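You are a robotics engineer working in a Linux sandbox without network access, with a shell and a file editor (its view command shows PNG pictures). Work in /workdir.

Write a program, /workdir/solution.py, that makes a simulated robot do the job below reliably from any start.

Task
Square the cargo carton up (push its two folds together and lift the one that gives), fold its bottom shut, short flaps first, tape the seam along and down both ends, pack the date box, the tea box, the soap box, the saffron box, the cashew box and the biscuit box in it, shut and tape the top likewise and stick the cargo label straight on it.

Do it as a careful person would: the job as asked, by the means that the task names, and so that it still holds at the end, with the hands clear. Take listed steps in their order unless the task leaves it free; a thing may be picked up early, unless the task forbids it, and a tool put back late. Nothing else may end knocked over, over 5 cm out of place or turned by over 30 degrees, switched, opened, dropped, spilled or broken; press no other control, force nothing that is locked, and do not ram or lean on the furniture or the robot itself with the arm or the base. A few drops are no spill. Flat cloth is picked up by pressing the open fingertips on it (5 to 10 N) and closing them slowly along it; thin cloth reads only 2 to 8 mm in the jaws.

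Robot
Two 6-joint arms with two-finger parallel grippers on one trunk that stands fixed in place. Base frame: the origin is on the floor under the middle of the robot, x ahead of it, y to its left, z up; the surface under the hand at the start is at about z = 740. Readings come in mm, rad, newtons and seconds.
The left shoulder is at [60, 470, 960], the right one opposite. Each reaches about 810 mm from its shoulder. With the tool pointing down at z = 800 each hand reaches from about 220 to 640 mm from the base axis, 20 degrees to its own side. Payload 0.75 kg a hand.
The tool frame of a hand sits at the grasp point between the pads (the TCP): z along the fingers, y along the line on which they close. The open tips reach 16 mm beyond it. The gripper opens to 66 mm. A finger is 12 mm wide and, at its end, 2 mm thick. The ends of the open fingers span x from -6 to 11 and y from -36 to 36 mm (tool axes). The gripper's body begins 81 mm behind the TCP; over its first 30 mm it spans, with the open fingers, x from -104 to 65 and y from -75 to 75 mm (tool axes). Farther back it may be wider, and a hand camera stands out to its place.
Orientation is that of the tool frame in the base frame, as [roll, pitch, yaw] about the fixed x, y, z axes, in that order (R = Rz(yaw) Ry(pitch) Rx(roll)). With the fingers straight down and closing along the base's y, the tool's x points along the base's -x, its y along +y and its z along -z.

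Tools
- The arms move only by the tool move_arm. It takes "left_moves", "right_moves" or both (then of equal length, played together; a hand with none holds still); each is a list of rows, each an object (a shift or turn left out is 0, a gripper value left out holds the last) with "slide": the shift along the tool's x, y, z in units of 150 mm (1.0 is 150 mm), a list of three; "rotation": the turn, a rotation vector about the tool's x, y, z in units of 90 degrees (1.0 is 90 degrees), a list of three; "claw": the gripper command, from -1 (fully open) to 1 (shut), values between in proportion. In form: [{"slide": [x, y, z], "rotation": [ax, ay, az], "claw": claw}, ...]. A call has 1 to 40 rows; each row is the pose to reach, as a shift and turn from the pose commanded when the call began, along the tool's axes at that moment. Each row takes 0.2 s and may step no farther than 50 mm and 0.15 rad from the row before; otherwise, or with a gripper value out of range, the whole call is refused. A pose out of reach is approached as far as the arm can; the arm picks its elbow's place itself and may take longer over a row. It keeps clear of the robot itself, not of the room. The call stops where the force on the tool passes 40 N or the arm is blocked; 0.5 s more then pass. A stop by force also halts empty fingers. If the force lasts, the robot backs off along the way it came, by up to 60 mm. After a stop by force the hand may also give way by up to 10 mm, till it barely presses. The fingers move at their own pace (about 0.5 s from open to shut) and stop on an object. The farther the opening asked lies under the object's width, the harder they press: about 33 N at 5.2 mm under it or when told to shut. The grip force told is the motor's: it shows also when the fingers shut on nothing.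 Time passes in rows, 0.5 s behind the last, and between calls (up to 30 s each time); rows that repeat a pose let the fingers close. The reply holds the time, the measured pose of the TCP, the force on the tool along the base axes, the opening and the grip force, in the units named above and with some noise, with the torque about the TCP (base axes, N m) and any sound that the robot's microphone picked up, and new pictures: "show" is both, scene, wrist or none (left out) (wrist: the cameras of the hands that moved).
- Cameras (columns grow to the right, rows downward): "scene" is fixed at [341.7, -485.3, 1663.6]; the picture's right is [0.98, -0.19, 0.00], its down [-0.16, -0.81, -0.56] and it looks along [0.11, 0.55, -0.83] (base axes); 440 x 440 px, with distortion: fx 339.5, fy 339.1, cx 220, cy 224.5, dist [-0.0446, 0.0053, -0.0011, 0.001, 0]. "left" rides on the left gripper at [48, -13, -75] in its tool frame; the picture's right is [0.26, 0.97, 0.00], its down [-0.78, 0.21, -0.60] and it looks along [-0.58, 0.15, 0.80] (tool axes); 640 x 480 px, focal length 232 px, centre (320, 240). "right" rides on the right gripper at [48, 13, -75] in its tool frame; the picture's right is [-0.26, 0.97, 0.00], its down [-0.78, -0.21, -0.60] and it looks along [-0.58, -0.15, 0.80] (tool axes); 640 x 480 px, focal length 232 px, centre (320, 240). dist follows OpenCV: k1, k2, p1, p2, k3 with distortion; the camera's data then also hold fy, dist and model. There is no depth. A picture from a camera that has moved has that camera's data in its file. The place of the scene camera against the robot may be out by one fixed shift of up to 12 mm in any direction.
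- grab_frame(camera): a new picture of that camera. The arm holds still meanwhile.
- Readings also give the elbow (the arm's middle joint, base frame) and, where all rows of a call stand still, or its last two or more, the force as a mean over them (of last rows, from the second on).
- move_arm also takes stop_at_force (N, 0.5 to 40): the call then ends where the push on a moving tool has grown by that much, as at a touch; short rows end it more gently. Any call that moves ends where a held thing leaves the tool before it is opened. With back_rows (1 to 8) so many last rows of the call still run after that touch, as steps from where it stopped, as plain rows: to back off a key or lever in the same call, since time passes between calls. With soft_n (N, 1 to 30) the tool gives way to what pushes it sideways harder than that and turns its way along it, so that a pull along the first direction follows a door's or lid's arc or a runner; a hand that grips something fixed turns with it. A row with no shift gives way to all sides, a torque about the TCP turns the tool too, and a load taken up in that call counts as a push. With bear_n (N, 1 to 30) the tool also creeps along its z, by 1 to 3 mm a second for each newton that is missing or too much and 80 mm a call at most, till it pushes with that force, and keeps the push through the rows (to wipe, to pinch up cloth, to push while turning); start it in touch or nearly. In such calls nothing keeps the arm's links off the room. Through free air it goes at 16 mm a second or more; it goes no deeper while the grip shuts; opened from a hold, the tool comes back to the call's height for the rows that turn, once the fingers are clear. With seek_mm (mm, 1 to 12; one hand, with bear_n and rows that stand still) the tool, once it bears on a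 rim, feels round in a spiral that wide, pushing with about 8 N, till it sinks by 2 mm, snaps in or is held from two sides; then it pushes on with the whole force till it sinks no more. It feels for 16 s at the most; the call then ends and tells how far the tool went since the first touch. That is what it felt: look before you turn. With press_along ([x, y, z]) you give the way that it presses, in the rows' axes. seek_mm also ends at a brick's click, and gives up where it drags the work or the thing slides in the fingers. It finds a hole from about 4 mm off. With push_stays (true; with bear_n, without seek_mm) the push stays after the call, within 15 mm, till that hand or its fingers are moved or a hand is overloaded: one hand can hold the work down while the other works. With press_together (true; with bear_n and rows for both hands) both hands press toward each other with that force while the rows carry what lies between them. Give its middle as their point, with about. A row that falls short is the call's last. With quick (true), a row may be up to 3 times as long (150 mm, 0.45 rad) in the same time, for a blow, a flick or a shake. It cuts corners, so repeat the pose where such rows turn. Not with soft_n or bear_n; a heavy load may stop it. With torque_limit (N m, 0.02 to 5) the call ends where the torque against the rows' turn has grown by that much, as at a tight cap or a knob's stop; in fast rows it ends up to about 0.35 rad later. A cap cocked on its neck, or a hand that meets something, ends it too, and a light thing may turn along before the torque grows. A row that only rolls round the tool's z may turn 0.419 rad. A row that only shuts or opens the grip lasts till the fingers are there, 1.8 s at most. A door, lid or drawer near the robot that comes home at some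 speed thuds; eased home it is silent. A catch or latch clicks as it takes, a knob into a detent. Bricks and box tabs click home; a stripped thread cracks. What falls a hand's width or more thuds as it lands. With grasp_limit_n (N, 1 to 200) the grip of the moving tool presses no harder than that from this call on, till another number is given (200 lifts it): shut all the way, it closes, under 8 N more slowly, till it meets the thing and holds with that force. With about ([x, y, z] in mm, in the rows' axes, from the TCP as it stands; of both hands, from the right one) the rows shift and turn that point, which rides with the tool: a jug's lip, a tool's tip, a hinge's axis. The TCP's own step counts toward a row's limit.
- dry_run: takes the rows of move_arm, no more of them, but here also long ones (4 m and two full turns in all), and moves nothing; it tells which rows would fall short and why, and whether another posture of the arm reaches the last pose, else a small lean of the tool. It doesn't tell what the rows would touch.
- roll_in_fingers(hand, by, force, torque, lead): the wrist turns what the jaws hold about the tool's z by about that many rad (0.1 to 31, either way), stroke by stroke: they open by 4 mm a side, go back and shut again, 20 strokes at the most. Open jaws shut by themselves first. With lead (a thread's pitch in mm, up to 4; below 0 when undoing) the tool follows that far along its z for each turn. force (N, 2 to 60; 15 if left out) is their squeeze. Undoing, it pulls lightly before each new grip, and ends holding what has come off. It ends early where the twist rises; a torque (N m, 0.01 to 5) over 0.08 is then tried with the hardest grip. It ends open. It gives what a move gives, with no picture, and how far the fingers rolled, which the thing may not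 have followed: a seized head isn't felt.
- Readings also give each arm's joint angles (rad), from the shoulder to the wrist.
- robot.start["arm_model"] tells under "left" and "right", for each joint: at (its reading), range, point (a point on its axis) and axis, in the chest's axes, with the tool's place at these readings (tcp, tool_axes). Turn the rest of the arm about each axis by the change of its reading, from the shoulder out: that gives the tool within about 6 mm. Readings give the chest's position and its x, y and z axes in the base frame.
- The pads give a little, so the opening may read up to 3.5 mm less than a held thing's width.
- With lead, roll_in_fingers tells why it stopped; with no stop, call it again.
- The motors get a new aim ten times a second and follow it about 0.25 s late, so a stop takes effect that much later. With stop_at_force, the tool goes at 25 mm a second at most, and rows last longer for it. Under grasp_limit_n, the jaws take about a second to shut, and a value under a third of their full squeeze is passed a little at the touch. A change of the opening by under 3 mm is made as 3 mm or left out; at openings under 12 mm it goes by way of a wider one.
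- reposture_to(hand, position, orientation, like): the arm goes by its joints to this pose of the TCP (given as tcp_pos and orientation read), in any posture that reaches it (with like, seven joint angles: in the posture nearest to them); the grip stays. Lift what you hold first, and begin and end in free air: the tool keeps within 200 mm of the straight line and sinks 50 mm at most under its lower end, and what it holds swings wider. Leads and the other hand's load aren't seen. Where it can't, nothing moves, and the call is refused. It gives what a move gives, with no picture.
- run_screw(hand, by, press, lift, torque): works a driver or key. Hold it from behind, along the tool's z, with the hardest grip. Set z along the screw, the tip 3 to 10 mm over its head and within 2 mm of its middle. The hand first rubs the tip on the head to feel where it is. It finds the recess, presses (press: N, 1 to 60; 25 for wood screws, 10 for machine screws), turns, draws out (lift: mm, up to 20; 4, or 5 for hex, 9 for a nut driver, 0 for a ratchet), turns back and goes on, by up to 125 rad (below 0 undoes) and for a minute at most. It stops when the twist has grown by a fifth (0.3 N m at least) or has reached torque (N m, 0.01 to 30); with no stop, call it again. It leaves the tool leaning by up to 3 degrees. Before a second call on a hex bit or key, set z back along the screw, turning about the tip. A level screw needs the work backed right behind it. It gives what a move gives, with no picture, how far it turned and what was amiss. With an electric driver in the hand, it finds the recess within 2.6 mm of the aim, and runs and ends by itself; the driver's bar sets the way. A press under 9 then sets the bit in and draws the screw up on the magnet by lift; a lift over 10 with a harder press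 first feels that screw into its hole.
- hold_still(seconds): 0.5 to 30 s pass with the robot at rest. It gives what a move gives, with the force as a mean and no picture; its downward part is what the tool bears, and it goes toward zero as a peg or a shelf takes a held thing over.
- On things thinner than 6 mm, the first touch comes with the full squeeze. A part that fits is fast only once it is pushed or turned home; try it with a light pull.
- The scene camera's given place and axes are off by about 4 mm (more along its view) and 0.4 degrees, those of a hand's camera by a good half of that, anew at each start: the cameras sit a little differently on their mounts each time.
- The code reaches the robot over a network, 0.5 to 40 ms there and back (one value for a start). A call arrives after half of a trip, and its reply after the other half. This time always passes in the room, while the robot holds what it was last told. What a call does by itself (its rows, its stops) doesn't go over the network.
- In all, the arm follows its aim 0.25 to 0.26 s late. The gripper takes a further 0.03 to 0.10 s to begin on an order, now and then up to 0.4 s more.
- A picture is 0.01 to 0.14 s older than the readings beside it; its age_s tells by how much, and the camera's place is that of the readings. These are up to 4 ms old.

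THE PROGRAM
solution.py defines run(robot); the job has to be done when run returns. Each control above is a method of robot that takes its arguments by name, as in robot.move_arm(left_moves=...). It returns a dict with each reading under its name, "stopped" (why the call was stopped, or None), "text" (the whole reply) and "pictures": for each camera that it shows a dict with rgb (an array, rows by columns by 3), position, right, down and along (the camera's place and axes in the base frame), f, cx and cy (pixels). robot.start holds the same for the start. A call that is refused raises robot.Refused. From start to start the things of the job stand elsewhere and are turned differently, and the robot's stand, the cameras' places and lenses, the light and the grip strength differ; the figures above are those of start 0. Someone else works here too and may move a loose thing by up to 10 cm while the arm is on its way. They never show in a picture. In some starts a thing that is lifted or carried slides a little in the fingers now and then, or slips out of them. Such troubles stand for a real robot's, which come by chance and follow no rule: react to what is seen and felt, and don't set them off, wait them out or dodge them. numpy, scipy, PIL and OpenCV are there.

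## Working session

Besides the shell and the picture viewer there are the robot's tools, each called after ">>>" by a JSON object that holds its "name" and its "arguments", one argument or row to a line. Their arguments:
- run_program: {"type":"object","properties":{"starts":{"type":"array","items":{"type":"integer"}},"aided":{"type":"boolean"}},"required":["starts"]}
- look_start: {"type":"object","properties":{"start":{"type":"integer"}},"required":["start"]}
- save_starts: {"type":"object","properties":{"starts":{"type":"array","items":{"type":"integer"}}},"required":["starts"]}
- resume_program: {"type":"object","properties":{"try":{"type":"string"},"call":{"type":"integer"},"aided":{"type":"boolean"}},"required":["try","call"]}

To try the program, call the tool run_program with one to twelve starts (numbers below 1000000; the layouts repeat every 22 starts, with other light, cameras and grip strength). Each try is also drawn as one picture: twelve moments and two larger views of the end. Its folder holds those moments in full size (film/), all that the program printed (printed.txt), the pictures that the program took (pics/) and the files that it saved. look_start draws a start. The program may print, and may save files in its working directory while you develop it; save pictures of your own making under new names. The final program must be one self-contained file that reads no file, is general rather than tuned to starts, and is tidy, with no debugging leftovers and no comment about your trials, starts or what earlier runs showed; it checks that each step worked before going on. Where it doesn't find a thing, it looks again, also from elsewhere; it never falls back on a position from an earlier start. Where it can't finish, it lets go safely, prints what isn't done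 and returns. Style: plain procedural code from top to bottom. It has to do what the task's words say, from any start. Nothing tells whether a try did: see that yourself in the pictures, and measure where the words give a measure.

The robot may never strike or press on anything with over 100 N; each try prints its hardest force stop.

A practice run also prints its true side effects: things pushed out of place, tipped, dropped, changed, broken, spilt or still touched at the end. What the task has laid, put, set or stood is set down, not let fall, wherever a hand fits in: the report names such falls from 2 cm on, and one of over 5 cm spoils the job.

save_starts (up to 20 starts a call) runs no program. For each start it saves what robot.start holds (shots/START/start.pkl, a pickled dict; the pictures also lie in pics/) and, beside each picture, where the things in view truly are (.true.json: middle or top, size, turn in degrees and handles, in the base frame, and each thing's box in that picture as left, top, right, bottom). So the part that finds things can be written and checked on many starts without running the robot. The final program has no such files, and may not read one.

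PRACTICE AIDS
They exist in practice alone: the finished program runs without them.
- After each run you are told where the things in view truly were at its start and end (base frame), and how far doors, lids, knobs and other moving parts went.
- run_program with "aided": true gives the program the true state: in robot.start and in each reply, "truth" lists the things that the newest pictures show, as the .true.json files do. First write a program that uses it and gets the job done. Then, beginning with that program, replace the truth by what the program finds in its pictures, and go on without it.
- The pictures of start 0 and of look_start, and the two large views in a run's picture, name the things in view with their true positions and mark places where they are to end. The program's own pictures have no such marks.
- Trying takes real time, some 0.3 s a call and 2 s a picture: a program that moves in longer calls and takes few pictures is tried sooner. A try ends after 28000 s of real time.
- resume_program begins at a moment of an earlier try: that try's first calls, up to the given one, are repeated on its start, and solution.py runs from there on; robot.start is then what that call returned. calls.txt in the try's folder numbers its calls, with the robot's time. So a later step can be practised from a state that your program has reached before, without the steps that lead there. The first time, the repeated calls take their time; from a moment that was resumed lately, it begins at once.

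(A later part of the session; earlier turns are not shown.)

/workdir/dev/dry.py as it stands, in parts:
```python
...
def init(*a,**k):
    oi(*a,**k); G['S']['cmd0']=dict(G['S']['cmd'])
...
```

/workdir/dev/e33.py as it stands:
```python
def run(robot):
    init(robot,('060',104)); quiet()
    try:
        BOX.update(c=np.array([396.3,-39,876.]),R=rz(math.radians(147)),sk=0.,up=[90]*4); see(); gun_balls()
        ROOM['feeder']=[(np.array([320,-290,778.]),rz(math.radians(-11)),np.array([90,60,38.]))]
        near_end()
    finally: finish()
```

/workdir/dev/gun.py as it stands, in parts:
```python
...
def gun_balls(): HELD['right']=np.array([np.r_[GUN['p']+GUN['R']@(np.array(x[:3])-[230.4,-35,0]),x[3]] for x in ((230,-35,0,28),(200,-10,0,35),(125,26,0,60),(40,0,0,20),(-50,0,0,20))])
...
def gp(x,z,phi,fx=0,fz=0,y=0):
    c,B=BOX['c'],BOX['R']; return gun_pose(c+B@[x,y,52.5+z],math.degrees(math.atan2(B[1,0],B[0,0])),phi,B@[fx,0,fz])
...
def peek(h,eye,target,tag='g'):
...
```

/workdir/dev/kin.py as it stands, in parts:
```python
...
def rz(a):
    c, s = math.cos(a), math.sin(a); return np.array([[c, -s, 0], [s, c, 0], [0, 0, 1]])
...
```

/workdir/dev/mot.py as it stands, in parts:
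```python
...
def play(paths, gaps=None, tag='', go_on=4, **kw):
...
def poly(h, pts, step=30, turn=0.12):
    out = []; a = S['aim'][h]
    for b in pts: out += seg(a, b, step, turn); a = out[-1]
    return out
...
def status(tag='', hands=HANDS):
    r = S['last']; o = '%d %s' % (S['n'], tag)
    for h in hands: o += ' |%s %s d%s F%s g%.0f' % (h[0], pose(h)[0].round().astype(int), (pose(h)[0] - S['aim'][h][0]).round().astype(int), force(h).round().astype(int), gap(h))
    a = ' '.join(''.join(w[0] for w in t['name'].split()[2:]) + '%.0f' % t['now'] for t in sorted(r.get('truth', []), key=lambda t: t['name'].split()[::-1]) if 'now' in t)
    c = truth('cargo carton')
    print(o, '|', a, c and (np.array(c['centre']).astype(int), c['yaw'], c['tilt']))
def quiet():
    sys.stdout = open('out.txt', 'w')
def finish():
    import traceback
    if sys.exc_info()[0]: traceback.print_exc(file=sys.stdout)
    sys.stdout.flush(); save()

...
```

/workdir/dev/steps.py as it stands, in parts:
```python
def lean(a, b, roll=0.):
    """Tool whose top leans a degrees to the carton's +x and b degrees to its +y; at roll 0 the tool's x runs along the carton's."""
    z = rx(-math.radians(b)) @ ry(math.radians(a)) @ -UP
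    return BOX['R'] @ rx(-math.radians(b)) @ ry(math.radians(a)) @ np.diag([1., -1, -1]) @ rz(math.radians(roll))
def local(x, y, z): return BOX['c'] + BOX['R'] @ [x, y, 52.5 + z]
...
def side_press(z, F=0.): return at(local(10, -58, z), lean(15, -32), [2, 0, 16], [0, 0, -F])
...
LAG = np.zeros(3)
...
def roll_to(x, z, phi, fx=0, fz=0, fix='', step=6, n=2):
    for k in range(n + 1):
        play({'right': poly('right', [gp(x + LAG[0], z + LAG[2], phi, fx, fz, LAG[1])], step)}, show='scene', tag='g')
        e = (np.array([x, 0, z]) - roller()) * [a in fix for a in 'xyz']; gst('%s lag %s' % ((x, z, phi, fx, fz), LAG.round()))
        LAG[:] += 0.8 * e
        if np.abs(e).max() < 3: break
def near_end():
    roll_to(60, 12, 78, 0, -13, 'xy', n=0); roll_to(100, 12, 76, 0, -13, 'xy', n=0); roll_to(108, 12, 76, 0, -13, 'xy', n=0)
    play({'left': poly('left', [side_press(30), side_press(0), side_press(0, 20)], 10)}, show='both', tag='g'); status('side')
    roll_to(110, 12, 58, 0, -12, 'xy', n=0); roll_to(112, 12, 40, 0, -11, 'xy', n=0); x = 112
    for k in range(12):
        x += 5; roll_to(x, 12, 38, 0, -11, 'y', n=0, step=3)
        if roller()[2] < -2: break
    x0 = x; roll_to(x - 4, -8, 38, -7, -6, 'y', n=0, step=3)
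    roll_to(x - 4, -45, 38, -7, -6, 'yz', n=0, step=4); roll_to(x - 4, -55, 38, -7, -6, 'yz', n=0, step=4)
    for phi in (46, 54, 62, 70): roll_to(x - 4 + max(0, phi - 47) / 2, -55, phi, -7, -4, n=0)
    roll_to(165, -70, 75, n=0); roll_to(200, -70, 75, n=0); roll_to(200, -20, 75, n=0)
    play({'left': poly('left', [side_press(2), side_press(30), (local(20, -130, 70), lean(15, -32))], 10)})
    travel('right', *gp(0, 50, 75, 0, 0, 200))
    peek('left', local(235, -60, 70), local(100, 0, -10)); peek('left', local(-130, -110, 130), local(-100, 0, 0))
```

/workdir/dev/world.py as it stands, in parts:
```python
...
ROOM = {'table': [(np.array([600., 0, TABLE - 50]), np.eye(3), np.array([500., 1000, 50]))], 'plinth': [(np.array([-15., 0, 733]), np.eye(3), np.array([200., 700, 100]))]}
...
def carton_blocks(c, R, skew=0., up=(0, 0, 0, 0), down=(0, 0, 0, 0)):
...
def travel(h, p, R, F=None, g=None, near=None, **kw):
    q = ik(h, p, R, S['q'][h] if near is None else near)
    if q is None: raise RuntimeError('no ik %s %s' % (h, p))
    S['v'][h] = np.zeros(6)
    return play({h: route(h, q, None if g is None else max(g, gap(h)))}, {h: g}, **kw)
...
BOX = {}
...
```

```bash
cd /workdir/dev; cat vis.py dry.py off.py up.py o.sh mk.sh; cat e2.py e11.py e14.py e26.py
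```

```text
import cv2
from scipy.optimize import least_squares
TABLE = 740.0
CAL = {'left': np.zeros(12), 'right': np.zeros(12), 'scene': np.zeros(6)}
CAST = dict.fromkeys(CAL, (0.0, 0.0))
def view_of(pic, name, reply):
    v = {'name': name, 'rgb': pic['rgb'], 'p': np.array(pic['position'], float), 'R': np.column_stack([pic['right'], pic['down'], pic['along']]),
         'f': np.array([pic['f'], pic.get('fy', pic['f'])]), 'c': np.array([pic['cx'], pic['cy']]) - 0.5, 'dist': np.array(pic.get('dist', np.zeros(5)), float)}
    if name != 'scene': v['q'] = np.delete(np.array(reply[name + '_joint angles'], float), 2)
    a = cv2.GaussianBlur(pic['rgb'].astype(np.float32), (0, 0), 0.7) + 6
    v['rg'], v['gb'], v['lum'] = np.log(a[..., 0] / a[..., 1]), np.log(a[..., 1] / a[..., 2]), a.max(2) - 6
    v['a'] = a
    rg, gb = v['rg'][::4, ::4], v['gb'][::4, ::4]
    m = (rg < -0.08) & (rg > -0.4) & (gb > -0.05) & (gb < 0.3) & (v['lum'][::4, ::4] > 60)
    if m.sum() > 400: CAST[name] = np.median(rg[m]) + 0.2, np.median(gb[m]) - 0.13
    v['rg'] -= CAST[name][0]; v['gb'] -= CAST[name][1]
    return v
def true_pose(h, q, p, R, cal=None):
    cal = CAL[h] if cal is None else cal
    p0, R0 = fk(h, q); p1, R1 = fk(h, q + cal[:6]); D = R1 @ R0.T
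    return p1 + D @ (p - p0), D @ R
def camera(v, cal=None):
    cal = (cal or CAL)[v['name']]
    p, R = (v['p'], v['R']) if v['name'] == 'scene' else true_pose(v['name'], v['q'], v['p'], v['R'], cal)
    return p + R @ cal[-6:-3], R @ rotvec(cal[-3:])
def project(v, P, cam=None):
    p, R = cam or camera(v); c = (np.asarray(P, float) - p) @ R
    z = np.maximum(c[..., 2], 1e-3); x, y = c[..., 0] / z, c[..., 1] / z
    k1, k2, p1, p2, k3 = v['dist']
    if k1 or k2:
        r = np.minimum(x * x + y * y, 2.0); g = 1 + r * (k1 + r * (k2 + r * k3))
        x, y = x * g + 2 * p1 * x * y + p2 * (r + 2 * x * x), y * g + p1 * (r + 2 * y * y) + 2 * p2 * x * y
    return np.where(c[..., 2:] > 15, np.stack([x, y], -1) * v['f'] + v['c'], -1e4)
def sample(img, uv, fill=0.0):
    uv = np.asarray(uv, np.float32); s = uv.shape[:-1]; uv = uv.reshape(-1, 2); n = len(uv)
    uv = np.vstack([uv, np.zeros((-n % 256 or 256, 2), np.float32)]).reshape(-1, 256, 2)
    out = cv2.remap(img.astype(np.float32, copy=False), uv[..., 0], uv[..., 1], cv2.INTER_LINEAR, borderMode=cv2.BORDER_CONSTANT, borderValue=[fill] * 4)
    return out.reshape((-1,) + img.shape[2:])[:n].reshape(s + img.shape[2:])
def ramp(x, a, b): return np.clip((x - a) / (b - a), 0, 1)
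def brown(v):
    if 'brown' not in v:
        v['brown'] = ramp(v['rg'], 0.04, 0.11) * ramp(v['rg'], 0.5, 0.4) * ramp(v['gb'], 0.16, 0.23) * ramp(v['lum'], 15, 30)
    return v['brown']
def green(v):
    if 'green' not in v:
        v['green'] = ramp(v['rg'], -0.06, -0.12) * ramp(v['rg'], -0.45, -0.35) * ramp(v['gb'], -0.02, 0.04) * ramp(v['gb'], 0.32, 0.25) * ramp(v['lum'], 20, 35)
    return v['green']
# a block is (centre, axes, half sizes)
def outline(blocks, eye, gap=8.0):
    """Points (block, place in block, edge way, outward way) on the outline of the blocks as seen from eye."""
    out = []
    for b, (c, R, s) in enumerate(blocks):
        e = (eye - c) @ R
        for k in range(3):
            i, j = (k + 1) % 3, (k + 2) % 3
            if s[k] < 4: continue
            for si in (-1, 1):
                for sj in (-1, 1):
                    if (si * e[i] > s[i]) == (sj * e[j] > s[j]): continue
                    n = max(2, int(2 * s[k] / gap)); L = np.zeros((n, 10)); L[:, 0] = b
                    L[:, 1 + k] = (np.arange(n) + 0.5) / n * 2 - 1; L[:, 1 + i] = si; L[:, 1 + j] = sj
                    L[:, 4 + k] = 1; L[:, 7 + i] = si; L[:, 7 + j] = sj; out.append(L)
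    return np.vstack(out)
def on_blocks(blocks, L, shift=0):
    b = L[:, 0].astype(int); c, R, s = (np.array(x)[b] for x in zip(*blocks))
    return c + np.einsum('nij,nj->ni', R, L[:, 1:4] * s + shift)
def hits(blocks, eye, P):
    """How far along eye->P (1 at P) the first block lies."""
    t = np.full(len(P), np.inf)
    for c, R, s in blocks:
        e = (eye - c) @ R; d = (P - eye) @ R; d = np.where(np.abs(d) < 1e-9, 1e-9, d)
        a, b = (-s - e) / d, (s - e) / d; lo, hi = np.minimum(a, b).max(1), np.maximum(a, b).min(1)
        t = np.where((lo < hi) & (lo > 0), np.minimum(t, lo), t)
    return t
def find_edges(v, cam, blocks, inside, outside, reach, gap=8.0):
    L = outline(blocks, cam[0], gap); P = on_blocks(blocks, L)
    L = L[np.isinf(hits(blocks, cam[0], on_blocks(blocks, L, L[:, 7:10] * 2.5)))]
    if not len(L): return L, np.zeros((0, 2)), np.zeros((0, 2))
    u = project(v, on_blocks(blocks, L), cam); t = project(v, on_blocks(blocks, L, L[:, 4:7]), cam) - u
    n = t[:, ::-1] * [1, -1] / (np.linalg.norm(t, axis=1, keepdims=True) + 1e-9)
    n *= np.sign(((project(v, on_blocks(blocks, L, L[:, 7:10]), cam) - u) * n).sum(1))[:, None]
    d = np.arange(-reach - 5, reach + 5.1, 1.0); uv = u[:, None] + d[None, :, None] * n[:, None]
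    a, b = sample(inside, uv), sample(outside, uv); m = len(d) - 10
    score = np.minimum(sum(a[:, k:k + m] for k in (1, 2, 3)), sum(b[:, k:k + m] for k in (7, 8, 9))) / 3
    k = np.argmax(score - 0.15 * np.abs(d[5:-5]) / reach, 1); ok = score[np.arange(len(k)), k] > 0.7
    L, n, u = L[ok], n[ok], (u + n * d[5 + k][:, None])[ok]
    if len(L):
        d = np.arange(-4.5, 4.6, 0.5); c = sample(v['a'], u[:, None] + d[None, :, None] * n[:, None])
        way = c[:, -3:].mean(1) - c[:, :3].mean(1)
        g = np.maximum(np.einsum('nkc,nc->nk', np.diff(c, axis=1), way), 0) ** 3
        u = u + n * ((g * (d[1:] - 0.25)).sum(1) / (g.sum(1) + 1e-9))[:, None]
    return L, n, u
def fit_outline(views, model, x0, sigma, masks, reaches, cameras=None, gap=8.0):
    """Fit the blocks model(x) to the outlines in the views; returns x and the misses in pixels per view."""
    x0 = np.array(x0, float); sigma = np.array(sigma, float); z = np.zeros(len(x0))
    cameras = cameras or (lambda x, fixed=[camera(v) for v in views]: fixed)
    for reach in reaches:
        x = x0 + z * sigma
        found = [find_edges(v, c, model(x), *masks(v), reach, gap) for v, c in zip(views, cameras(x))]
        def misses(z):
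            x = x0 + z * sigma; blocks = model(x)
            return [((project(v, on_blocks(blocks, L), c) - u) * n).sum(1) if len(L) else np.zeros(0) for v, c, (L, n, u) in zip(views, cameras(x), found)]
        def cost(z):
            r = np.concatenate(misses(z)) / (0.15 * reach + 0.3)
            return np.r_[np.sign(r) * np.sqrt(np.log1p(r * r)) * 0.5, z]
        z = least_squares(cost, z, max_nfev=12).x
    return x0 + z * sigma, misses(z)
def flat_blocks(x):
    R = rz(x[2]); o = np.array([x[0], x[1], TABLE]); out = []
    for y, z, w, d, a in ((0, 2, 120, 137, 0), (-205, 5.5, 85, 133, -0.035), (35, 8.5, 85, 133, -0.035), (-170, 11.7, 120, 137, 0)):
        out.append((o + R @ [0, y, z], R @ rx(a), np.array([d, w - 1.5, 1.75])))
    return out
def guess_flat(views):
    gx, gy = np.meshgrid(np.arange(0, 900, 5.), np.arange(-500, 500, 5.), indexing='ij'); P = np.stack([gx, gy, gx * 0 + TABLE + 10], -1)
    vote = sum(sample(brown(v) - green(v), project(v, P)) for v in views).astype(np.float32); best = (-1e9,)
    k = np.stack(np.meshgrid(np.arange(-55, 56) * 5., np.arange(-55, 56) * 5., indexing='ij'), -1)
    for a in np.radians(np.arange(-50, 51, 2)):
        l = np.abs(k @ rz(a)[:2, :2]); K = 2.0 * ((l[..., 0] < 135) & (l[..., 1] < 205)) - ((l[..., 0] < 155) & (l[..., 1] < 225))
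        s = cv2.filter2D(vote, -1, K.astype(np.float32), borderType=cv2.BORDER_CONSTANT); i = np.unravel_index(np.argmax(s), s.shape)
        if s[i] > best[0]: best = (s[i], np.r_[P[i][:2] + rz(a)[:2, 1] * 85, a])
    return best[1]
CAL_SIGMA = np.r_[np.radians([2, 1.5, 1.5, 4, 4, 4]), 1.5, 1.5, 1.5, np.radians([.2, .2, .2])]
def calibrate(views, x, loose=30):
    def cal(x): return {'left': x[3:15], 'right': x[15:27], 'scene': x[27:33]}
    sigma = np.r_[loose, loose, 0.1, CAL_SIGMA, CAL_SIGMA, 7, 7, 7, np.radians([.3, .3, .3])]
    x, miss = fit_outline(views, flat_blocks, np.r_[x, np.zeros(30)], sigma, lambda v: (brown(v), green(v)), (40, 25, 10, 4, 3), lambda x: [camera(v, cal(x)) for v in views], 12.0)
    CAL.update(cal(x))
    return x[:3], miss
import runpy,sys,pickle,glob,os,copy
import numpy as np
os.makedirs('/tmp/dry',exist_ok=True); os.chdir('/tmp/dry')
M=runpy.run_path('/workdir/solution.py'); G=M['run'].__globals__
G['DRY']=1; G['quiet']=lambda:None; G['save']=lambda:None
class Ref(Exception): pass
class Fake:
    Refused=Ref
    def __init__(s):
        s.start=pickle.load(open('/workdir/shots/%s/start.pkl'%(sys.argv[1] if len(sys.argv)>1 else 0),'rb')); s.cur=None; s.worst={}
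        s.start['truth']=[t for f in glob.glob('/workdir/shots/%s/pics/*.true.json'%(sys.argv[1] if len(sys.argv)>1 else 0)) for t in __import__('json').load(open(f))['things']]
    def ini(s):
        if s.cur is None:
            s.r={k:v for k,v in G['S']['last'].items() if k in('truth',) or k.startswith(('left_','right_','clock'))}
            s.cur={h:G['S']['cmd0'][h] for h in G['HANDS']}; s.q={h:G['joints'](h) for h in G['HANDS']}
    def put(s,h,p,R):
        q=G['ik'](h,p,R,s.q[h])
        if q is None: print('DRY unreachable',h,p); return
        d=np.abs(q-s.q[h]).max()
        if d>0.45: print('DRY jump',h,np.degrees(s.q[h]).round(),np.degrees(q).round())
        s.q[h]=q; s.r[h+'_tcp_pos']=list(p); s.r[h+'_orientation']=list(G['Rot'].from_matrix(R).as_euler('xyz')); s.r[h+'_joint angles']=list(np.insert(q,2,0))
    def rep(s): return dict(s.r,stopped=None,text='',pictures={})
    def move_arm(s,**k):
        s.ini(); hs=[h for h in G['HANDS'] if h+'_moves' in k]; st={h:s.cur[h] for h in hs}; m={h:9 for h in hs}; arms=999; room={h:(999,'') for h in hs}; far={h:0 for h in hs}
        for i in range(len(k[hs[0]+'_moves'])):
            for h in hs:
                row=k[h+'_moves'][i]; p0,R0=st[h]; pp,RR=s.cur[h]
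                p=p0+R0@np.array(row['slide'])*150; R=R0@G['rotvec'](np.array(row['rotation'])*np.pi/2)
                if np.linalg.norm(p-pp)>50 or np.linalg.norm(G['logrot'](RR.T@R))>0.15: print('DRY long row',h,G['S']['n'],np.linalg.norm(p-pp),np.linalg.norm(G['logrot'](RR.T@R)))
                s.put(h,p,R); m[h]=min(m[h],abs(s.q[h][4])); s.cur[h]=(p,R); far[h]=max(far[h],np.linalg.norm(p-R[:,2]*G['HAND']-G['SHOULDER'][h]))
                if 'claw' in row: s.r[h+'_finger_gap']=(1-row['claw'])*33
            B={h:G['balls'](h,s.q[h]+G['CAL'][h][:6],s.r[h+'_finger_gap']) for h in G['HANDS']}
            for h in G['HELD']:
                p,R=G['fk'](h,s.q[h]+G['CAL'][h][:6]); B[h]=(np.vstack([B[h][0],p+G['HELD'][h][:,:3]@R.T]),np.r_[B[h][1],G['HELD'][h][:,3]])
            (P,r),(Q,t)=B.values(); arms=min(arms,(np.linalg.norm(P[:,None]-Q,axis=2)-r[:,None]-t).min())
            for h in hs:
                ix=np.r_[0:11,25:33]
                for n,bl in G['ROOM'].items(): room[h]=min(room[h],((G['distances'](B[h][0][ix],bl).min(1)-B[h][1][ix]).min(),n))
        for h in hs:
            if '-v' in sys.argv or m[h]<0.15 or arms<15: print('  dry',G['S']['n']+1,h[0],len(k[h+'_moves']),np.degrees(s.q[h]).round().astype(int),'q4 %.0f far %.0f arms %.0f body %.0f %s'%(np.degrees(m[h]),far[h],arms,*room[h]))
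        return s.rep()
    def reposture_to(s,hand,position,orientation,like):
        s.ini(); s.q[hand]=np.delete(like,2); s.cur[hand]=(np.array(position),G['rpy'](orientation)); s.put(hand,*s.cur[hand]); print('  dry swing',hand,np.degrees(s.q[hand]).round()); return s.rep()
    def grab_frame(s,camera): s.ini(); return {'pictures':{},'truth':s.r.get('truth',[])}
    def hold_still(s,seconds): s.ini(); return s.rep()
oi=G['init']
def init(*a,**k):
    oi(*a,**k); G['S']['cmd0']=dict(G['S']['cmd'])
G['init']=init
if 'from_truth' in G:
    oft=G['from_truth']; seen=[]
    def ft(R0,*a,**k):
        if not seen: seen.append(1); return oft(R0,*a,**k)
        G['BOX'].update(R=R0,sk=0.); G['ROOM']['carton']=G['carton_blocks'](G['BOX']['c'],R0,0.,np.radians(G['BOX'].get('up',[0,0,0,0])))
    G['from_truth']=ft
if '-v' not in sys.argv:
    for f in ('status','gs'): G[f]=lambda *a,**k:None
M['run'](Fake())
import glob,pickle,json,sys,warnings
exec(open('/workdir/dev/kin.py').read());exec(open('/workdir/dev/vis.py').read())
np.set_printoptions(precision=1,suppress=True,linewidth=200)
def load(run):
    return pickle.load(open(glob.glob('/workdir/runs/%s*/log.pkl'%run)[0],'rb'))
def views(L,tag=None,ns=None):
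    out=[]
    for e in L:
        if (tag is None or e['tag']==tag) and (ns is None or e['n'] in ns):
            for n,p in e['cams'].items(): v=view_of(p,n,e);v['n']=e['n'];v['e']=e;out.append(v)
    return out
def tr(L,name):
    for e in L:
        for t in e.get('truth',[]):
            if t['name']==name: return t
import sys
exec(open('/workdir/dev/off.py').read())
from PIL import Image, ImageDraw
# usage: up.py run cols cams[:tags] x,y,z|truthname width_mm [ns] : upright crops round a point
run=sorted(glob.glob('/workdir/runs/*'),key=lambda s:int(s.split('/')[-1].split('_')[0]))[-1] if sys.argv[1]=='-' else glob.glob('/workdir/runs/%s*'%sys.argv[1])[0]
L=pickle.load(open(run+'/log.pkl','rb'));cols=int(sys.argv[2]);cams,_,tag=sys.argv[3].partition(':');w=float(sys.argv[5]);ns=eval('['+sys.argv[6]+']') if len(sys.argv)>6 else None
ims=[];N=int(min(480,1500/cols))
for e in L:
    if (ns and e['n'] not in ns) or (tag and not any(e['tag'].startswith(t) for t in tag.split(','))): continue
    for c,p in e['cams'].items():
        if cams!='all' and c not in cams.split(','): continue
        CAL.update(e['cal']); v=view_of(p,c,e); T=np.array(eval(sys.argv[4]),float); eye=camera(v)[0]
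        z=unit(T-eye); x=unit(np.cross(z,[0,0,1]) if abs(z[2])<0.95 else np.cross(z,[1,0,0])); y=np.cross(z,x)
        a,b=np.meshgrid(np.linspace(-w/2,w/2,N),np.linspace(-w*0.4,w*0.4,int(N*0.8)))
        im=Image.fromarray(sample(v['rgb'],project(v,T+a[...,None]*x+b[...,None]*y)).astype(np.uint8))
        ImageDraw.Draw(im).text((3,3),'%d %s %s'%(e['n'],c[0],e['tag']),fill=(255,255,0));ims.append(im)
w,h=ims[0].size
W=Image.new('RGB',(w*cols,h*((len(ims)+cols-1)//cols)))
for k,i in enumerate(ims):W.paste(i,(k%cols*w,k//cols*h))
W.save('/workdir/v.png');print(run,len(ims),W.size)
#!/bin/bash
d=$(ls -d /workdir/runs/* | sort | tail -1); cat $d/out.txt | cut -c1-${1:-330}
#!/bin/bash
cd /workdir; cat dev/kin.py dev/vis.py dev/mot.py dev/world.py dev/gun.py dev/steps.py "$@" > solution.py
def aim(h, eye, target, roll):
    """tool pose whose camera at eye has target in the free part of its picture"""
    m = np.array([48., 13 * SIDE[h], -75.]); d = unit([-0.12, 0, 1]); z = unit(np.asarray(target, float) - eye)
    R = frame(z, [0, 0, -1] if abs(z[2]) < 0.9 else [-1, 0, 0]) @ rz(math.radians(roll)) @ frame(d, [1, 0, 0]).T
    return eye - R @ m, R
def run(robot):
    init(robot)
    rng=np.random.default_rng(1)
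    try:
        V=[view_of(p,n,robot.start) for n,p in robot.start['pictures'].items()]
        x=guess_flat(V); c=np.r_[x[:2]-rz(x[2])[:2,1]*85,750]
        note(robot.start,'start')
        park={'left':([300,480,1000],tilted(0,0)),'right':([300,-480,1000],tilted(0,0))}
        for h in HANDS: goto(h,*park[h],claw=-1)
        grab('scene','cal')
        for h in HANDS:
            n=0
            while n<14:
                eye=np.array([rng.uniform(200,600),-SIDE[h]*rng.uniform(-50,400),rng.uniform(950,1200)])
                p,R=aim(h,eye,c+np.r_[rng.uniform(-60,60,2),0],rng.uniform(-150,150))
                q=ik(h,p,R)
                if q is None or q[4]<0.35 or q[2]<0.45 or p[2]<900: continue
                goto(h,p,R,show='wrist',tag='cal'); n+=1
            goto(h,*park[h])
    finally: save()
def run(robot):
    init(robot,('024',9)); quiet()
    try:
        o=np.array([383,102,740.]); C=rz(math.radians(4))
        T=[2,0,16]
        def RR(th): return C@tilted(90,np.interp(th,[0,90,150],[30,42,32]),90)
        RL=C@tilted(-90,32,-90)
        def fold(th): return np.array([0,-120-170*math.cos(math.radians(th)),170*math.sin(math.radians(th))+1])
        def rp(th,F,d=(0,0,0)): return at(o+C@(fold(th)+d),RR(th),T,[0,0,-F])
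        s=o[1]-30
        both([{'left':at(o+C@[0,128,20],RL,T),'right':rp(85,3)}],step=5,show='scene',tag='sq');status()
        both([{'left':at(o+C@[0,122-s,20],RL,T),'right':rp(85,2,[0,-s,0])}],step=8,show='scene',tag='sq');status()
        o=o+C@[0,-s,0]
        both([{'left':at(o+C@[0,145,30],RL,T),'right':rp(85,3)},{'left':at(o+C@[0,170,150],RL,T)},{'left':at(o+C@[0,330,200],RL,T)}],show='scene',tag='sq');status()
        for th in (100,120,135,148):
            play({'right':poly('right',[rp(th-8,2),rp(th,2)],5)},show='scene',tag='sq');status(str(th))
        play({'right':poly('right',[rp(th,0,[0,0,(148-th)*0.25]) for th in range(140,79,-10)],8)},show='scene',tag='sq');status()
        line('right',S['aim']['right'][0]+[0,-60,60],show='scene',tag='sq');status()
        grip('right',0,20,show='both',tag='sq');status()
    finally: finish()
def run(robot):
    init(robot,('025',19)); quiet()
    try:
        for h in HANDS: S['v'][h]=np.zeros(6)
        c=np.array([386.5,13,828.5]); C=rz(math.radians(4))
        R0=rz(math.radians(-18))@frame([1,0,0],[0,1,0])
        def hold(c,K,out=0): return at(c+K@([-112,-7,86.5]-out*R0[:,2]),K@R0,[2,0,0])
        print(pose('left'),np.degrees(S['q']['left']))
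        p,R,F=hold(c,C,60)
        goto('left',p+[0,0,40],R,g=36,near=np.radians([0,0,0,-90,80,50])); line('left',p,R); trim('left',n=2); status()
        line('left',*hold(c,C)); trim('left',n=1,show='both',tag='f'); status()
        grip('left',0,4,show='both',tag='f'); status()
        for z in (20,40,60,80):
            line('left',*hold(c+[0,0,z],C),step=8,show='scene',tag='f'); status()
        for a in (15,30,45,60,75,90):
            line('left',*hold(c+[-a*0.3,a*0.5,80],C@rz(math.radians(a*0.3))@ry(math.radians(a))),step=10,show='scene',tag='f'); status()
    finally: finish()
def run(robot):
    init(robot,('029',36)); quiet()
    try:
        R0=rz(math.radians(-18))@frame([1,0,0],[0,1,0])
        def hold(c,K,out=0): return at(c+K@([-112,-7,86.5]-out*R0[:,2]),K@R0,[2,0,0])
        travel('right',[380,-330,1050],tilted(20,20,0))
        K=rz(math.radians(57))@ry(math.radians(90)); c=np.array([385-40,-35+23,876.])
        line('left',*hold(c+[0,0,35],K),step=10); line('left',*hold(c-[0,0,14],K),step=6)
        grip('left',36,4); line('left',*hold(c,K,55))
        BOX.update(c=np.array([385,-35,876.]),R=rz(math.radians(148)),sk=0.,up=[0,0,0,0]); see()
        close_flaps()
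    finally: finish()
```

View /workdir/start0/pics/000_scene.png

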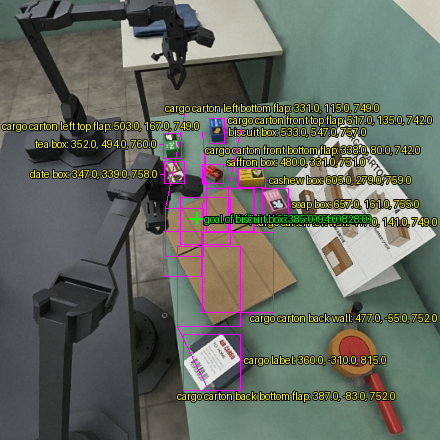

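```bash
cd /workdir/dev; python3 - <<'E'
s=open('steps.py').read()
a="""    play({'left': poly('left', [side_press(30), side_press(0), side_press(0, 20)], 10)}, show='both', tag='g'); status('side')
    roll_to(110, 12, 58, 0, -12, 'xy', n=0); roll_to(112, 12, 40, 0, -11, 'xy', n=0); x = 112
"""
b="""    roll_to(108, 12, 58, 0, -12, 'xy', n=0); roll_to(110, 12, 40, 0, -11, 'xy', n=0); x = 112
    play({'left': poly('left', [side_press(30), side_press(0), side_press(0, 20)], 10)}, show='both', tag='g'); status('side')
"""
assert a in s
open('steps.py','w').write(s.replace(a,b))
E
./mk.sh dev/e33.py; python3 dry.py 18 -v 2>&1 | grep dry | cut -c1-150
```

```text
  dry 106 r 9 [ 66  15  65 -18  65   5] q4 63 far 542 arms 65 body 214 carton
  dry 107 r 8 [ 73  19  60 -23  68  10] q4 65 far 553 arms 68 body 213 carton
  dry 108 r 2 [ 74  20  58 -24  69  11] q4 69 far 555 arms 70 body 213 carton
  dry 109 r 11 [ 86  28  52 -44  77  16] q4 70 far 568 arms 72 body 211 carton
  dry 110 r 11 [ 95  38  46 -60  84  16] q4 77 far 579 arms 83 body 209 carton
  dry 111 l 22 [40 34 75 38 57  0] q4 57 far 551 arms 32 body 25 carton
  dry 112 r 5 [ 96  40  44 -62  86  16] q4 85 far 581 arms 40 body 211 carton
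  dry 113 r 2 [ 97  41  42 -62  87  15] q4 86 far 584 arms 45 body 216 carton
  dry 114 r 2 [ 97  42  40 -62  88  15] q4 87 far 587 arms 48 body 219 carton
  dry 115 r 2 [ 97  44  38 -62  89  14] q4 88 far 590 arms 50 body 223 carton
  dry 116 r 2 [ 98  45  35 -62  89  13] q4 89 far 593 arms 52 body 227 carton
  dry 117 r 2 [ 98  47  32 -62  91  12] q4 90 far 596 arms 55 body 229 plinth
  dry 118 r 2 [ 99  48  29 -63  92  11] q4 91 far 599 arms 58 body 229 plinth
  dry 119 r 2 [ 99  51  24 -63  93   9] q4 92 far 602 arms 60 body 229 plinth
  dry 120 r 2 [ 99  55  16 -63  95   6] q4 94 far 605 arms 64 body 214 plinth
  File "/workdir/dev/dry.py", line 58, in <module>
```

>>> {"name": "resume_program", "arguments": {
  "try": "060_start18",
  "call": 104,
  "aided": true
}}

```text
start 18: the program crashed; ended at 264 s after 14 calls; force stops 0; side effects: parcel back bottom is still touched; parcel gun is still touched; picture: runs/062_start18/film.png
truly, at the start (base frame, mm): cargo carton middle [383.0, 102.0, 742.0], turned -86.0 degrees; date box middle [331.0, 334.0, 758.0], turned 96.0 degrees; cargo carton inside top [339.0, 99.0, 828.0], turned -86.0 degrees; tea box middle [611.0, 442.0, 760.0], turned 66.0 degrees; soap box middle [308.0, 450.0, 755.0], turned -153.0 degrees; saffron box middle [509.0, 342.0, 751.0], turned -74.0 degrees; cashew box middle [619.0, 307.0, 759.0], turned 99.0 degrees; biscuit box middle [452.0, 475.0, 757.0], turned -20.0 degrees; cargo label middle [292.0, -286.0, 815.0], turned -101.0 degrees; cargo carton back bottom flap middle [300.0, -74.0, 752.0], turned to 0.0 degrees (shut 90.0, open 0.0); cargo carton back wall middle [394.0, -68.0, 752.0], turned to 178.0 degrees (shut 90.0, open 0.0); cargo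 carton front bottom flap middle [289.0, 96.0, 742.0], turned to 0.0 degrees (shut 90.0, open 0.0); cargo carton left bottom flap middle [291.0, 131.0, 749.0], turned to 0.0 degrees (shut 90.0, open 0.0); cargo carton left wall middle [381.0, 137.0, 749.0], turned to 2.0 degrees (shut 90.0, open 0.0); cargo carton back top flap middle [488.0, -62.0, 752.0], turned to 0.0 degrees (shut 90.0, open 0.0); cargo carton front top flap middle [477.0, 108.0, 742.0], turned to 0.0 degrees (shut 90.0, open 0.0)
truly, at the end (base frame, mm): date box middle [331.0, 334.0, 758.0], turned 96.0 degrees; cargo carton inside top [396.0, -35.0, 921.0], turned -33.0 degrees; tea box middle [611.0, 442.0, 760.0], turned 66.0 degrees; soap box middle [308.0, 450.0, 755.0], turned -153.0 degrees; saffron box middle [509.0, 342.0, 751.0], turned -74.0 degrees; cashew box middle [619.0, 307.0, 759.0], turned 99.0 degrees; biscuit box middle [452.0, 475.0, 757.0], turned -20.0 degrees; cargo label middle [290.0, -285.0, 815.0], turned -99.0 degrees; cargo carton back bottom flap middle [426.0, -2.0, 927.0], turned to 90.3 degrees (shut 90.0, open 0.0); cargo carton back wall middle [450.0, 34.0, 876.0], turned to 92.3 degrees (shut 90.0, open 0.0); red tape gun middle [205.0, 84.0, 1059.0], turned -33.0 degrees; cargo carton left bottom flap middle [333.0, 5.0, 923.0], turned to 90.0 degrees (shut 90.0, open 0.0); cargo carton front bottom flap middle [372.0, -72.0, 927.0], turned to 90.2 degrees (shut 90.0, open 0.0); cargo carton left wall middle [298.0, 30.0, 876.0], turned to 87.7 degrees (shut 90.0, open 0.0); cargo carton left top flap middle [297.0, 30.0, 787.0], turned to -0.0 degrees (shut 90.0, open 0.0); label feeder middle [315.0, -289.0, 777.0], turned -99.0 degrees
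truly, parts that move: cargo carton back bottom flap turns from 90 (shut) to 0 (open) degrees: 0 at the start, 0 to 90.3 on the way, 90.3 at the end; cargo carton back wall turns from 90 (shut) to 0 (open) degrees: 178 at the start, 91.9 to 178 on the way, 92.3 at the end; cargo carton front bottom flap turns from 90 (shut) to 0 (open) degrees: 0 at the start, 0 to 90.3 on the way, 90.2 at the end; cargo carton left bottom flap turns from 90 (shut) to 0 (open) degrees: 0 at the start, 0 to 90 on the way, 90 at the end; cargo carton left wall turns from 90 (shut) to 0 (open) degrees: 2 at the start, 2 to 88.1 on the way, 87.7 at the end; cargo carton back top flap turns from 90 (shut) to 0 (open) degrees: 0 at the start, -1.2 to 1 on the way, 1 at the end; cargo carton front top flap turns from 90 (shut) to 0 (open) degrees: 0 at the start, 0 to 0 on the way, 0 at the end; cargo carton right bottom flap turns from 90 (shut) to 0 (open) degrees: 88.8 at the start, 88.8 to 90 on the way, 90 at the end
Traceback (most recent call last):
  File "solution.py", line 598, in run
    near_end()
    ~~~~~~~~^^
  File "solution.py", line 584, in near_end
    x += 5; roll_to(x, 12, 38, 0, -11, 'y', n=0, step=3)
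            ~~~~~~~^^^^^^^^^^^^^^^^^^^^^^^^^^^^^^^^^^^^^
  File "solution.py", line 575, in roll_to
    play({'right': poly('right', [gp(x + LAG[0], z + LAG[2], phi, fx, fz, LAG[1])], step)}, show='scene', tag='g')
    ~~~~^^^^^^^^^^^^^^^^^^^^^^^^^^^^^^^^^^^^^^^^^^^^^^^^^^^^^^^^^^^^^^^^^^^^^^^^^^^^^^^^^^^^^^^^^^^^^^^^^^^^^^^^^^
  File "solution.py", line 237, in play
    if q is None: raise RuntimeError('UNREACHABLE %s %s %d %s' % (h, tag, i, aim[0]))
                  ^^^^^^^^^^^^^^^^^^^^^^^^^^^^^^^^^^^^^^^^^^^^^^^^^^^^^^^^^^^^^^^^^^^
RuntimeError: UNREACHABLE right g 1 [ 164.3  116.9 1085.5]
```

```bash
cd /workdir/dev; ./o.sh 260 | head -30; python3 up.py - 4 scene 330,10,950 380
```

```text
carton [397.1 -39.2 876. ] -213.0 2.3
106 g !! None ['heard: rip']
106 (60, 12, 78, 0, -13) lag [0. 0. 0.] roller [55.  5. 15.] phi 77 lean -0 F [-2. -2.  6.] gap 21.7 handle [-1.  1.  1.] ([348.0, -109.0, 876.0], -33.0, 90) bbf90 rbf90 lbf90 fbf90 btf-0
107 g !! None ['heard: rip']
107 (100, 12, 76, 0, -13) lag [ 4. -4.  0.] roller [98.  4. 15.] phi 75 lean -0 F [-2.  3.  3.] gap 21.7 handle [-0.  1.  1.] ([348.0, -109.0, 876.0], -33.0, 90) bbf90 rbf90 lbf90 fbf90 btf-0
108 (108, 12, 76, 0, -13) lag [ 6. -7.  0.] roller [106.   1.  15.] phi 75 lean -0 F [-2.  5.  3.] gap 21.7 handle [-0.  2.  1.] ([348.0, -108.0, 876.0], -33.0, 90) bbf90 rbf90 lbf90 fbf90 btf0
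109 g !! None ['heard: rip']
109 (108, 12, 58, 0, -12) lag [ 7. -8.  0.] roller [112.  -1.  13.] phi 57 lean -0 F [-2.  5. -1.] gap 21.7 handle [1. 3. 2.] ([349.0, -107.0, 876.0], -33.0, 90) bbf90 rbf90 lbf90 fbf90 btf1
110 (110, 12, 40, 0, -11) lag [ 4. -8.  0.] roller [115.  -2.  12.] phi 39 lean -0 F [-4.  6. -2.] gap 21.7 handle [0. 4. 1.] ([349.0, -107.0, 876.0], -33.0, 90) bbf90 rbf90 lbf90 fbf90 btf1
111 side |l [426  25 941] d[ 3  2 -1] F[ 2 -2 20] g0 |r [ 196   93 1088] d[-6 -2 -2] F[ 2 -4 -2] g22 | bbf90 fbf90 lbf90 ltf-0 bw92 lw88 None
112 (117, 12, 38, 0, -11) lag [-0. -6.  0.] roller [120.  -1.  11.] phi 37 lean 0 F [-4.  6. -1.] gap 21.7 handle [1. 4. 1.] None bbf90 lbf90 fbf90 ltf-0
113 (122, 12, 38, 0, -11) lag [-0. -5.  0.] roller [120.  -0.  11.] phi 37 lean -0 F [-5.  6. -3.] gap 21.7 handle [1. 5. 1.] None bbf90 lbf90 fbf90 ltf-0
114 (127, 12, 38, 0, -11) lag [-0. -5.  0.] roller [127.   1.  11.] phi 37 lean -0 F [-6.  6. -3.] gap 21.7 handle [1. 5. 1.] None bbf90 lbf90 fbf90 ltf-0
115 (132, 12, 38, 0, -11) lag [-0. -6.  0.] roller [136.   2.   5.] phi 38 lean -0 F [-6.  6. -6.] gap 21.7 handle [1. 4. 1.] None bbf90 lbf90 fbf90 ltf-0
116 (137, 12, 38, 0, -11) lag [-0. -7.  0.] roller [140.  -1.   5.] phi 38 lean -0 F [-5.  6. -5.] gap 21.7 handle [1. 4. 1.] None bbf90 lbf90 fbf90 ltf-0
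117 (142, 12, 38, 0, -11) lag [-0. -7.  0.] roller [147.   0.   4.] phi 38 lean -0 F [-6.  6. -6.] gap 21.7 handle [0. 4. 1.] None bbf90 lbf90 fbf90 ltf-0
118 (147, 12, 38, 0, -11) lag [-0. -7.  0.] roller [152.  -0.   4.] phi 38 lean -0 F [-5.  6. -5.] gap 21.7 handle [1. 5. 1.] None bbf90 lbf90 fbf90 ltf-0
Traceback (most recent call last):
  File "solution.py", line 598, in run
    near_end()
    ~~~~~~~~^^
  File "solution.py", line 584, in near_end
    x += 5; roll_to(x, 12, 38, 0, -11, 'y', n=0, step=3)
            ~~~~~~~^^^^^^^^^^^^^^^^^^^^^^^^^^^^^^^^^^^^^
  File "solution.py", line 575, in roll_to
    play({'right': poly('right', [gp(x + LAG[0], z + LAG[2], phi, fx, fz, LAG[1])], step)}, show='scene', tag='g')
    ~~~~^^^^^^^^^^^^^^^^^^^^^^^^^^^^^^^^^^^^^^^^^^^^^^^^^^^^^^^^^^^^^^^^^^^^^^^^^^^^^^^^^^^^^^^^^^^^^^^^^^^^^^^^^^
  File "solution.py", line 237, in play
    if q is None: raise RuntimeError('UNREACHABLE %s %s %d %s' % (h, tag, i, aim[0]))
                  ^^^^^^^^^^^^^^^^^^^^^^^^^^^^^^^^^^^^^^^^^^^^^^^^^^^^^^^^^^^^^^^^^^^
/workdir/runs/062_start18 14 (1500, 1200)
```

View /workdir/v.png

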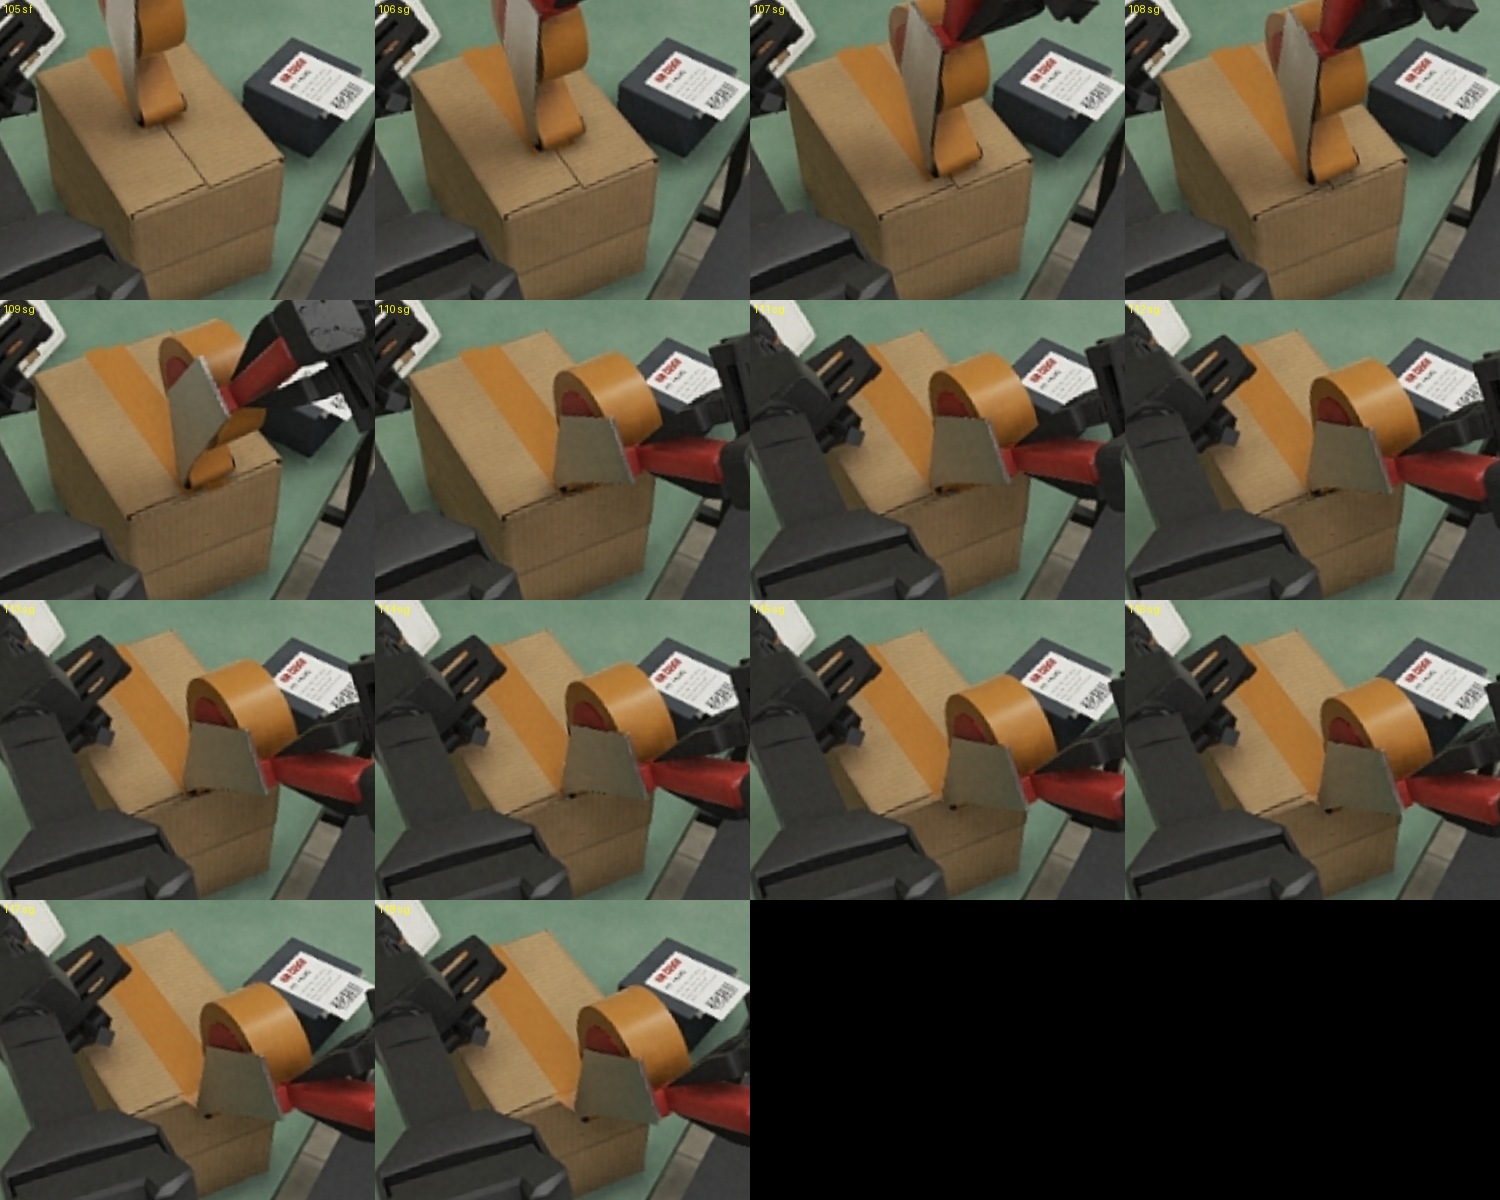

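```bash
cd /workdir/dev; cat > e34.py <<'E'
def run(robot):
    init(robot,('062',115)); quiet()
    try:
        BOX.update(c=np.array([397.1,-39.2,876.]),R=rz(math.radians(147)),sk=0.,up=[90]*4); ROOM['carton'] = carton_blocks(BOX['c'], BOX['R'], 0, np.radians([90]*4)); gun_balls()
        ROOM['feeder']=[(np.array([320,-290,778.]),rz(math.radians(-11)),np.array([90,60,38.]))]
        LAG[1]=-7; x=134
        roll_to(x, 4, 38, -2, -10, 'y', n=0, step=3)
        roll_to(x, -6, 38, -7, -6, 'y', n=0, step=3)
        roll_to(x, -40, 38, -7, -6, 'yz', n=0, step=4); roll_to(x, -52, 38, -7, -6, 'yz', n=0, step=4)
        for phi in (46, 54, 62, 70): roll_to(x + max(0, phi - 47) / 2, -52, phi, -7, -4, n=0)
        roll_to(160, -70, 75, n=0); roll_to(180, -70, 80, n=0); roll_to(180, -20, 80, n=0)
        play({'left': poly('left', [side_press(2), side_press(30), (local(20, -130, 70), lean(15, -32))], 10)})
        travel('right', *gp(0, 50, 75, 0, 0, 200))
        peek('left', local(235, -60, 70), local(100, 0, -10)); peek('left', local(-130, -110, 130), local(-100, 0, 0))
    finally: finish()
E
./mk.sh dev/e34.py; python3 dry.py 18 -v 2>&1 | grep -v roller | cut -c1-150
```

```text
  dry 116 r 3 [ 97  46  35 -63  89  14] q4 89 far 593 arms 55 body 221 carton
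  dry 117 r 4 [ 96  43  40 -63  88  17] q4 88 far 591 arms 43 body 208 carton
  dry 118 r 9 [ 96  42  49 -64  84  24] q4 84 far 585 arms 38 body 185 carton
  dry 119 r 6 [ 96  42  53 -64  82  27] q4 82 far 572 arms 38 body 166 plinth
  dry 120 r 5 [ 93  35  59 -58  77  29] q4 77 far 564 arms 29 body 168 carton
  dry 121 r 5 [ 89  30  63 -52  72  29] q4 72 far 553 arms 22 body 166 carton
  dry 122 r 4 [ 85  25  67 -45  67  28] q4 67 far 543 arms 17 body 164 carton
  dry 123 r 4 [ 80  20  71 -37  62  25] q4 62 far 533 arms 14 body 161 carton
  dry 124 r 5 [ 81  19  74 -32  56  26] q4 56 far 525 arms 15 body 161 carton
  dry 125 r 1 [ 80  18  75 -27  53  25] q4 53 far 515 arms 30 body 163 carton
  dry 126 r 9 [ 80  18  65 -25  62  21] q4 54 far 541 arms 28 body 168 carton
  dry 127 l 20 [32 27 70 39 67 -2] q4 57 far 530 arms 26 body 28 carton
  dry 128 r 14 [ 61 -24 100 -18  65  -1] q4 57 far 539 arms 74 body 222 carton
  dry 129 l 13 [ 49  -1 138 151  20 -58] q4 20 far 513 arms 172 body 57 carton
no peek [ 566.   -17.7 1058.5]
```

>>> {"name": "resume_program", "arguments": {
  "try": "062_start18",
  "call": 115,
  "aided": true
}}

```text
start 18: the program ran to its end; ended at 287 s after 15 calls; force stops 0; side effects: parcel gun is still touched; picture: runs/063_start18/film.png
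truly, at the start (base frame, mm): cargo carton middle [383.0, 102.0, 742.0], turned -86.0 degrees; date box middle [331.0, 334.0, 758.0], turned 96.0 degrees; cargo carton inside top [339.0, 99.0, 828.0], turned -86.0 degrees; tea box middle [611.0, 442.0, 760.0], turned 66.0 degrees; soap box middle [308.0, 450.0, 755.0], turned -153.0 degrees; saffron box middle [509.0, 342.0, 751.0], turned -74.0 degrees; cashew box middle [619.0, 307.0, 759.0], turned 99.0 degrees; biscuit box middle [452.0, 475.0, 757.0], turned -20.0 degrees; cargo label middle [292.0, -286.0, 815.0], turned -101.0 degrees; cargo carton back bottom flap middle [300.0, -74.0, 752.0], turned to 0.0 degrees (shut 90.0, open 0.0); cargo carton back wall middle [394.0, -68.0, 752.0], turned to 178.0 degrees (shut 90.0, open 0.0); cargo carton front bottom flap middle [289.0, 96.0, 742.0], turned to 0.0 degrees (shut 90.0, open 0.0); cargo carton left bottom flap middle [291.0, 131.0, 749.0], turned to 0.0 degrees (shut 90.0, open 0.0); cargo carton left wall middle [381.0, 137.0, 749.0], turned to 2.0 degrees (shut 90.0, open 0.0); cargo carton back top flap middle [488.0, -62.0, 752.0], turned to 0.0 degrees (shut 90.0, open 0.0); cargo carton front top flap middle [477.0, 108.0, 742.0], turned to 0.0 degrees (shut 90.0, open 0.0)
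truly, at the end (base frame, mm): cargo carton middle [348.0, -107.0, 876.0], turned -33.0 degrees; date box middle [331.0, 334.0, 758.0], turned 96.0 degrees; cargo carton inside top [396.0, -35.0, 921.0], turned -33.0 degrees; tea box middle [611.0, 442.0, 760.0], turned 66.0 degrees; soap box middle [308.0, 450.0, 755.0], turned -153.0 degrees; saffron box middle [509.0, 342.0, 751.0], turned -74.0 degrees; cashew box middle [619.0, 307.0, 759.0], turned 99.0 degrees; biscuit box middle [452.0, 475.0, 757.0], turned -20.0 degrees; cargo label middle [290.0, -285.0, 815.0], turned -99.0 degrees; red tape gun middle [300.0, -216.0, 1122.0], turned -33.0 degrees; cargo carton left wall middle [297.0, 31.0, 876.0], turned to 87.7 degrees (shut 90.0, open 0.0); cargo carton left bottom flap middle [332.0, 6.0, 923.0], turned to 90.0 degrees (shut 90.0, open 0.0); cargo carton back bottom flap middle [425.0, -2.0, 927.0], turned to 90.3 degrees (shut 90.0, open 0.0); cargo carton back wall middle [449.0, 34.0, 876.0], turned to 92.3 degrees (shut 90.0, open 0.0); cargo carton left top flap middle [297.0, 31.0, 787.0], turned to -0.0 degrees (shut 90.0, open 0.0); cargo carton front bottom flap middle [372.0, -71.0, 927.0], turned to 90.2 degrees (shut 90.0, open 0.0)
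truly, parts that move: cargo carton back bottom flap turns from 90 (shut) to 0 (open) degrees: 0 at the start, 0 to 90.3 on the way, 90.3 at the end; cargo carton back wall turns from 90 (shut) to 0 (open) degrees: 178 at the start, 92.3 to 178 on the way, 92.3 at the end; cargo carton front bottom flap turns from 90 (shut) to 0 (open) degrees: 0 at the start, 0 to 90.3 on the way, 90.2 at the end; cargo carton left bottom flap turns from 90 (shut) to 0 (open) degrees: 0 at the start, 0 to 90 on the way, 90 at the end; cargo carton left wall turns from 90 (shut) to 0 (open) degrees: 2 at the start, 2 to 87.7 on the way, 87.7 at the end; cargo carton back top flap turns from 90 (shut) to 0 (open) degrees: 0 at the start, -1.2 to 1 on the way, 0.8 at the end; cargo carton front top flap turns from 90 (shut) to 0 (open) degrees: 0 at the start, 0 to 0 on the way, 0 at the end; cargo carton left top flap turns from 90 (shut) to 0 (open) degrees: -0 at the start, -0 to -0 on the way, -0 at the end
```

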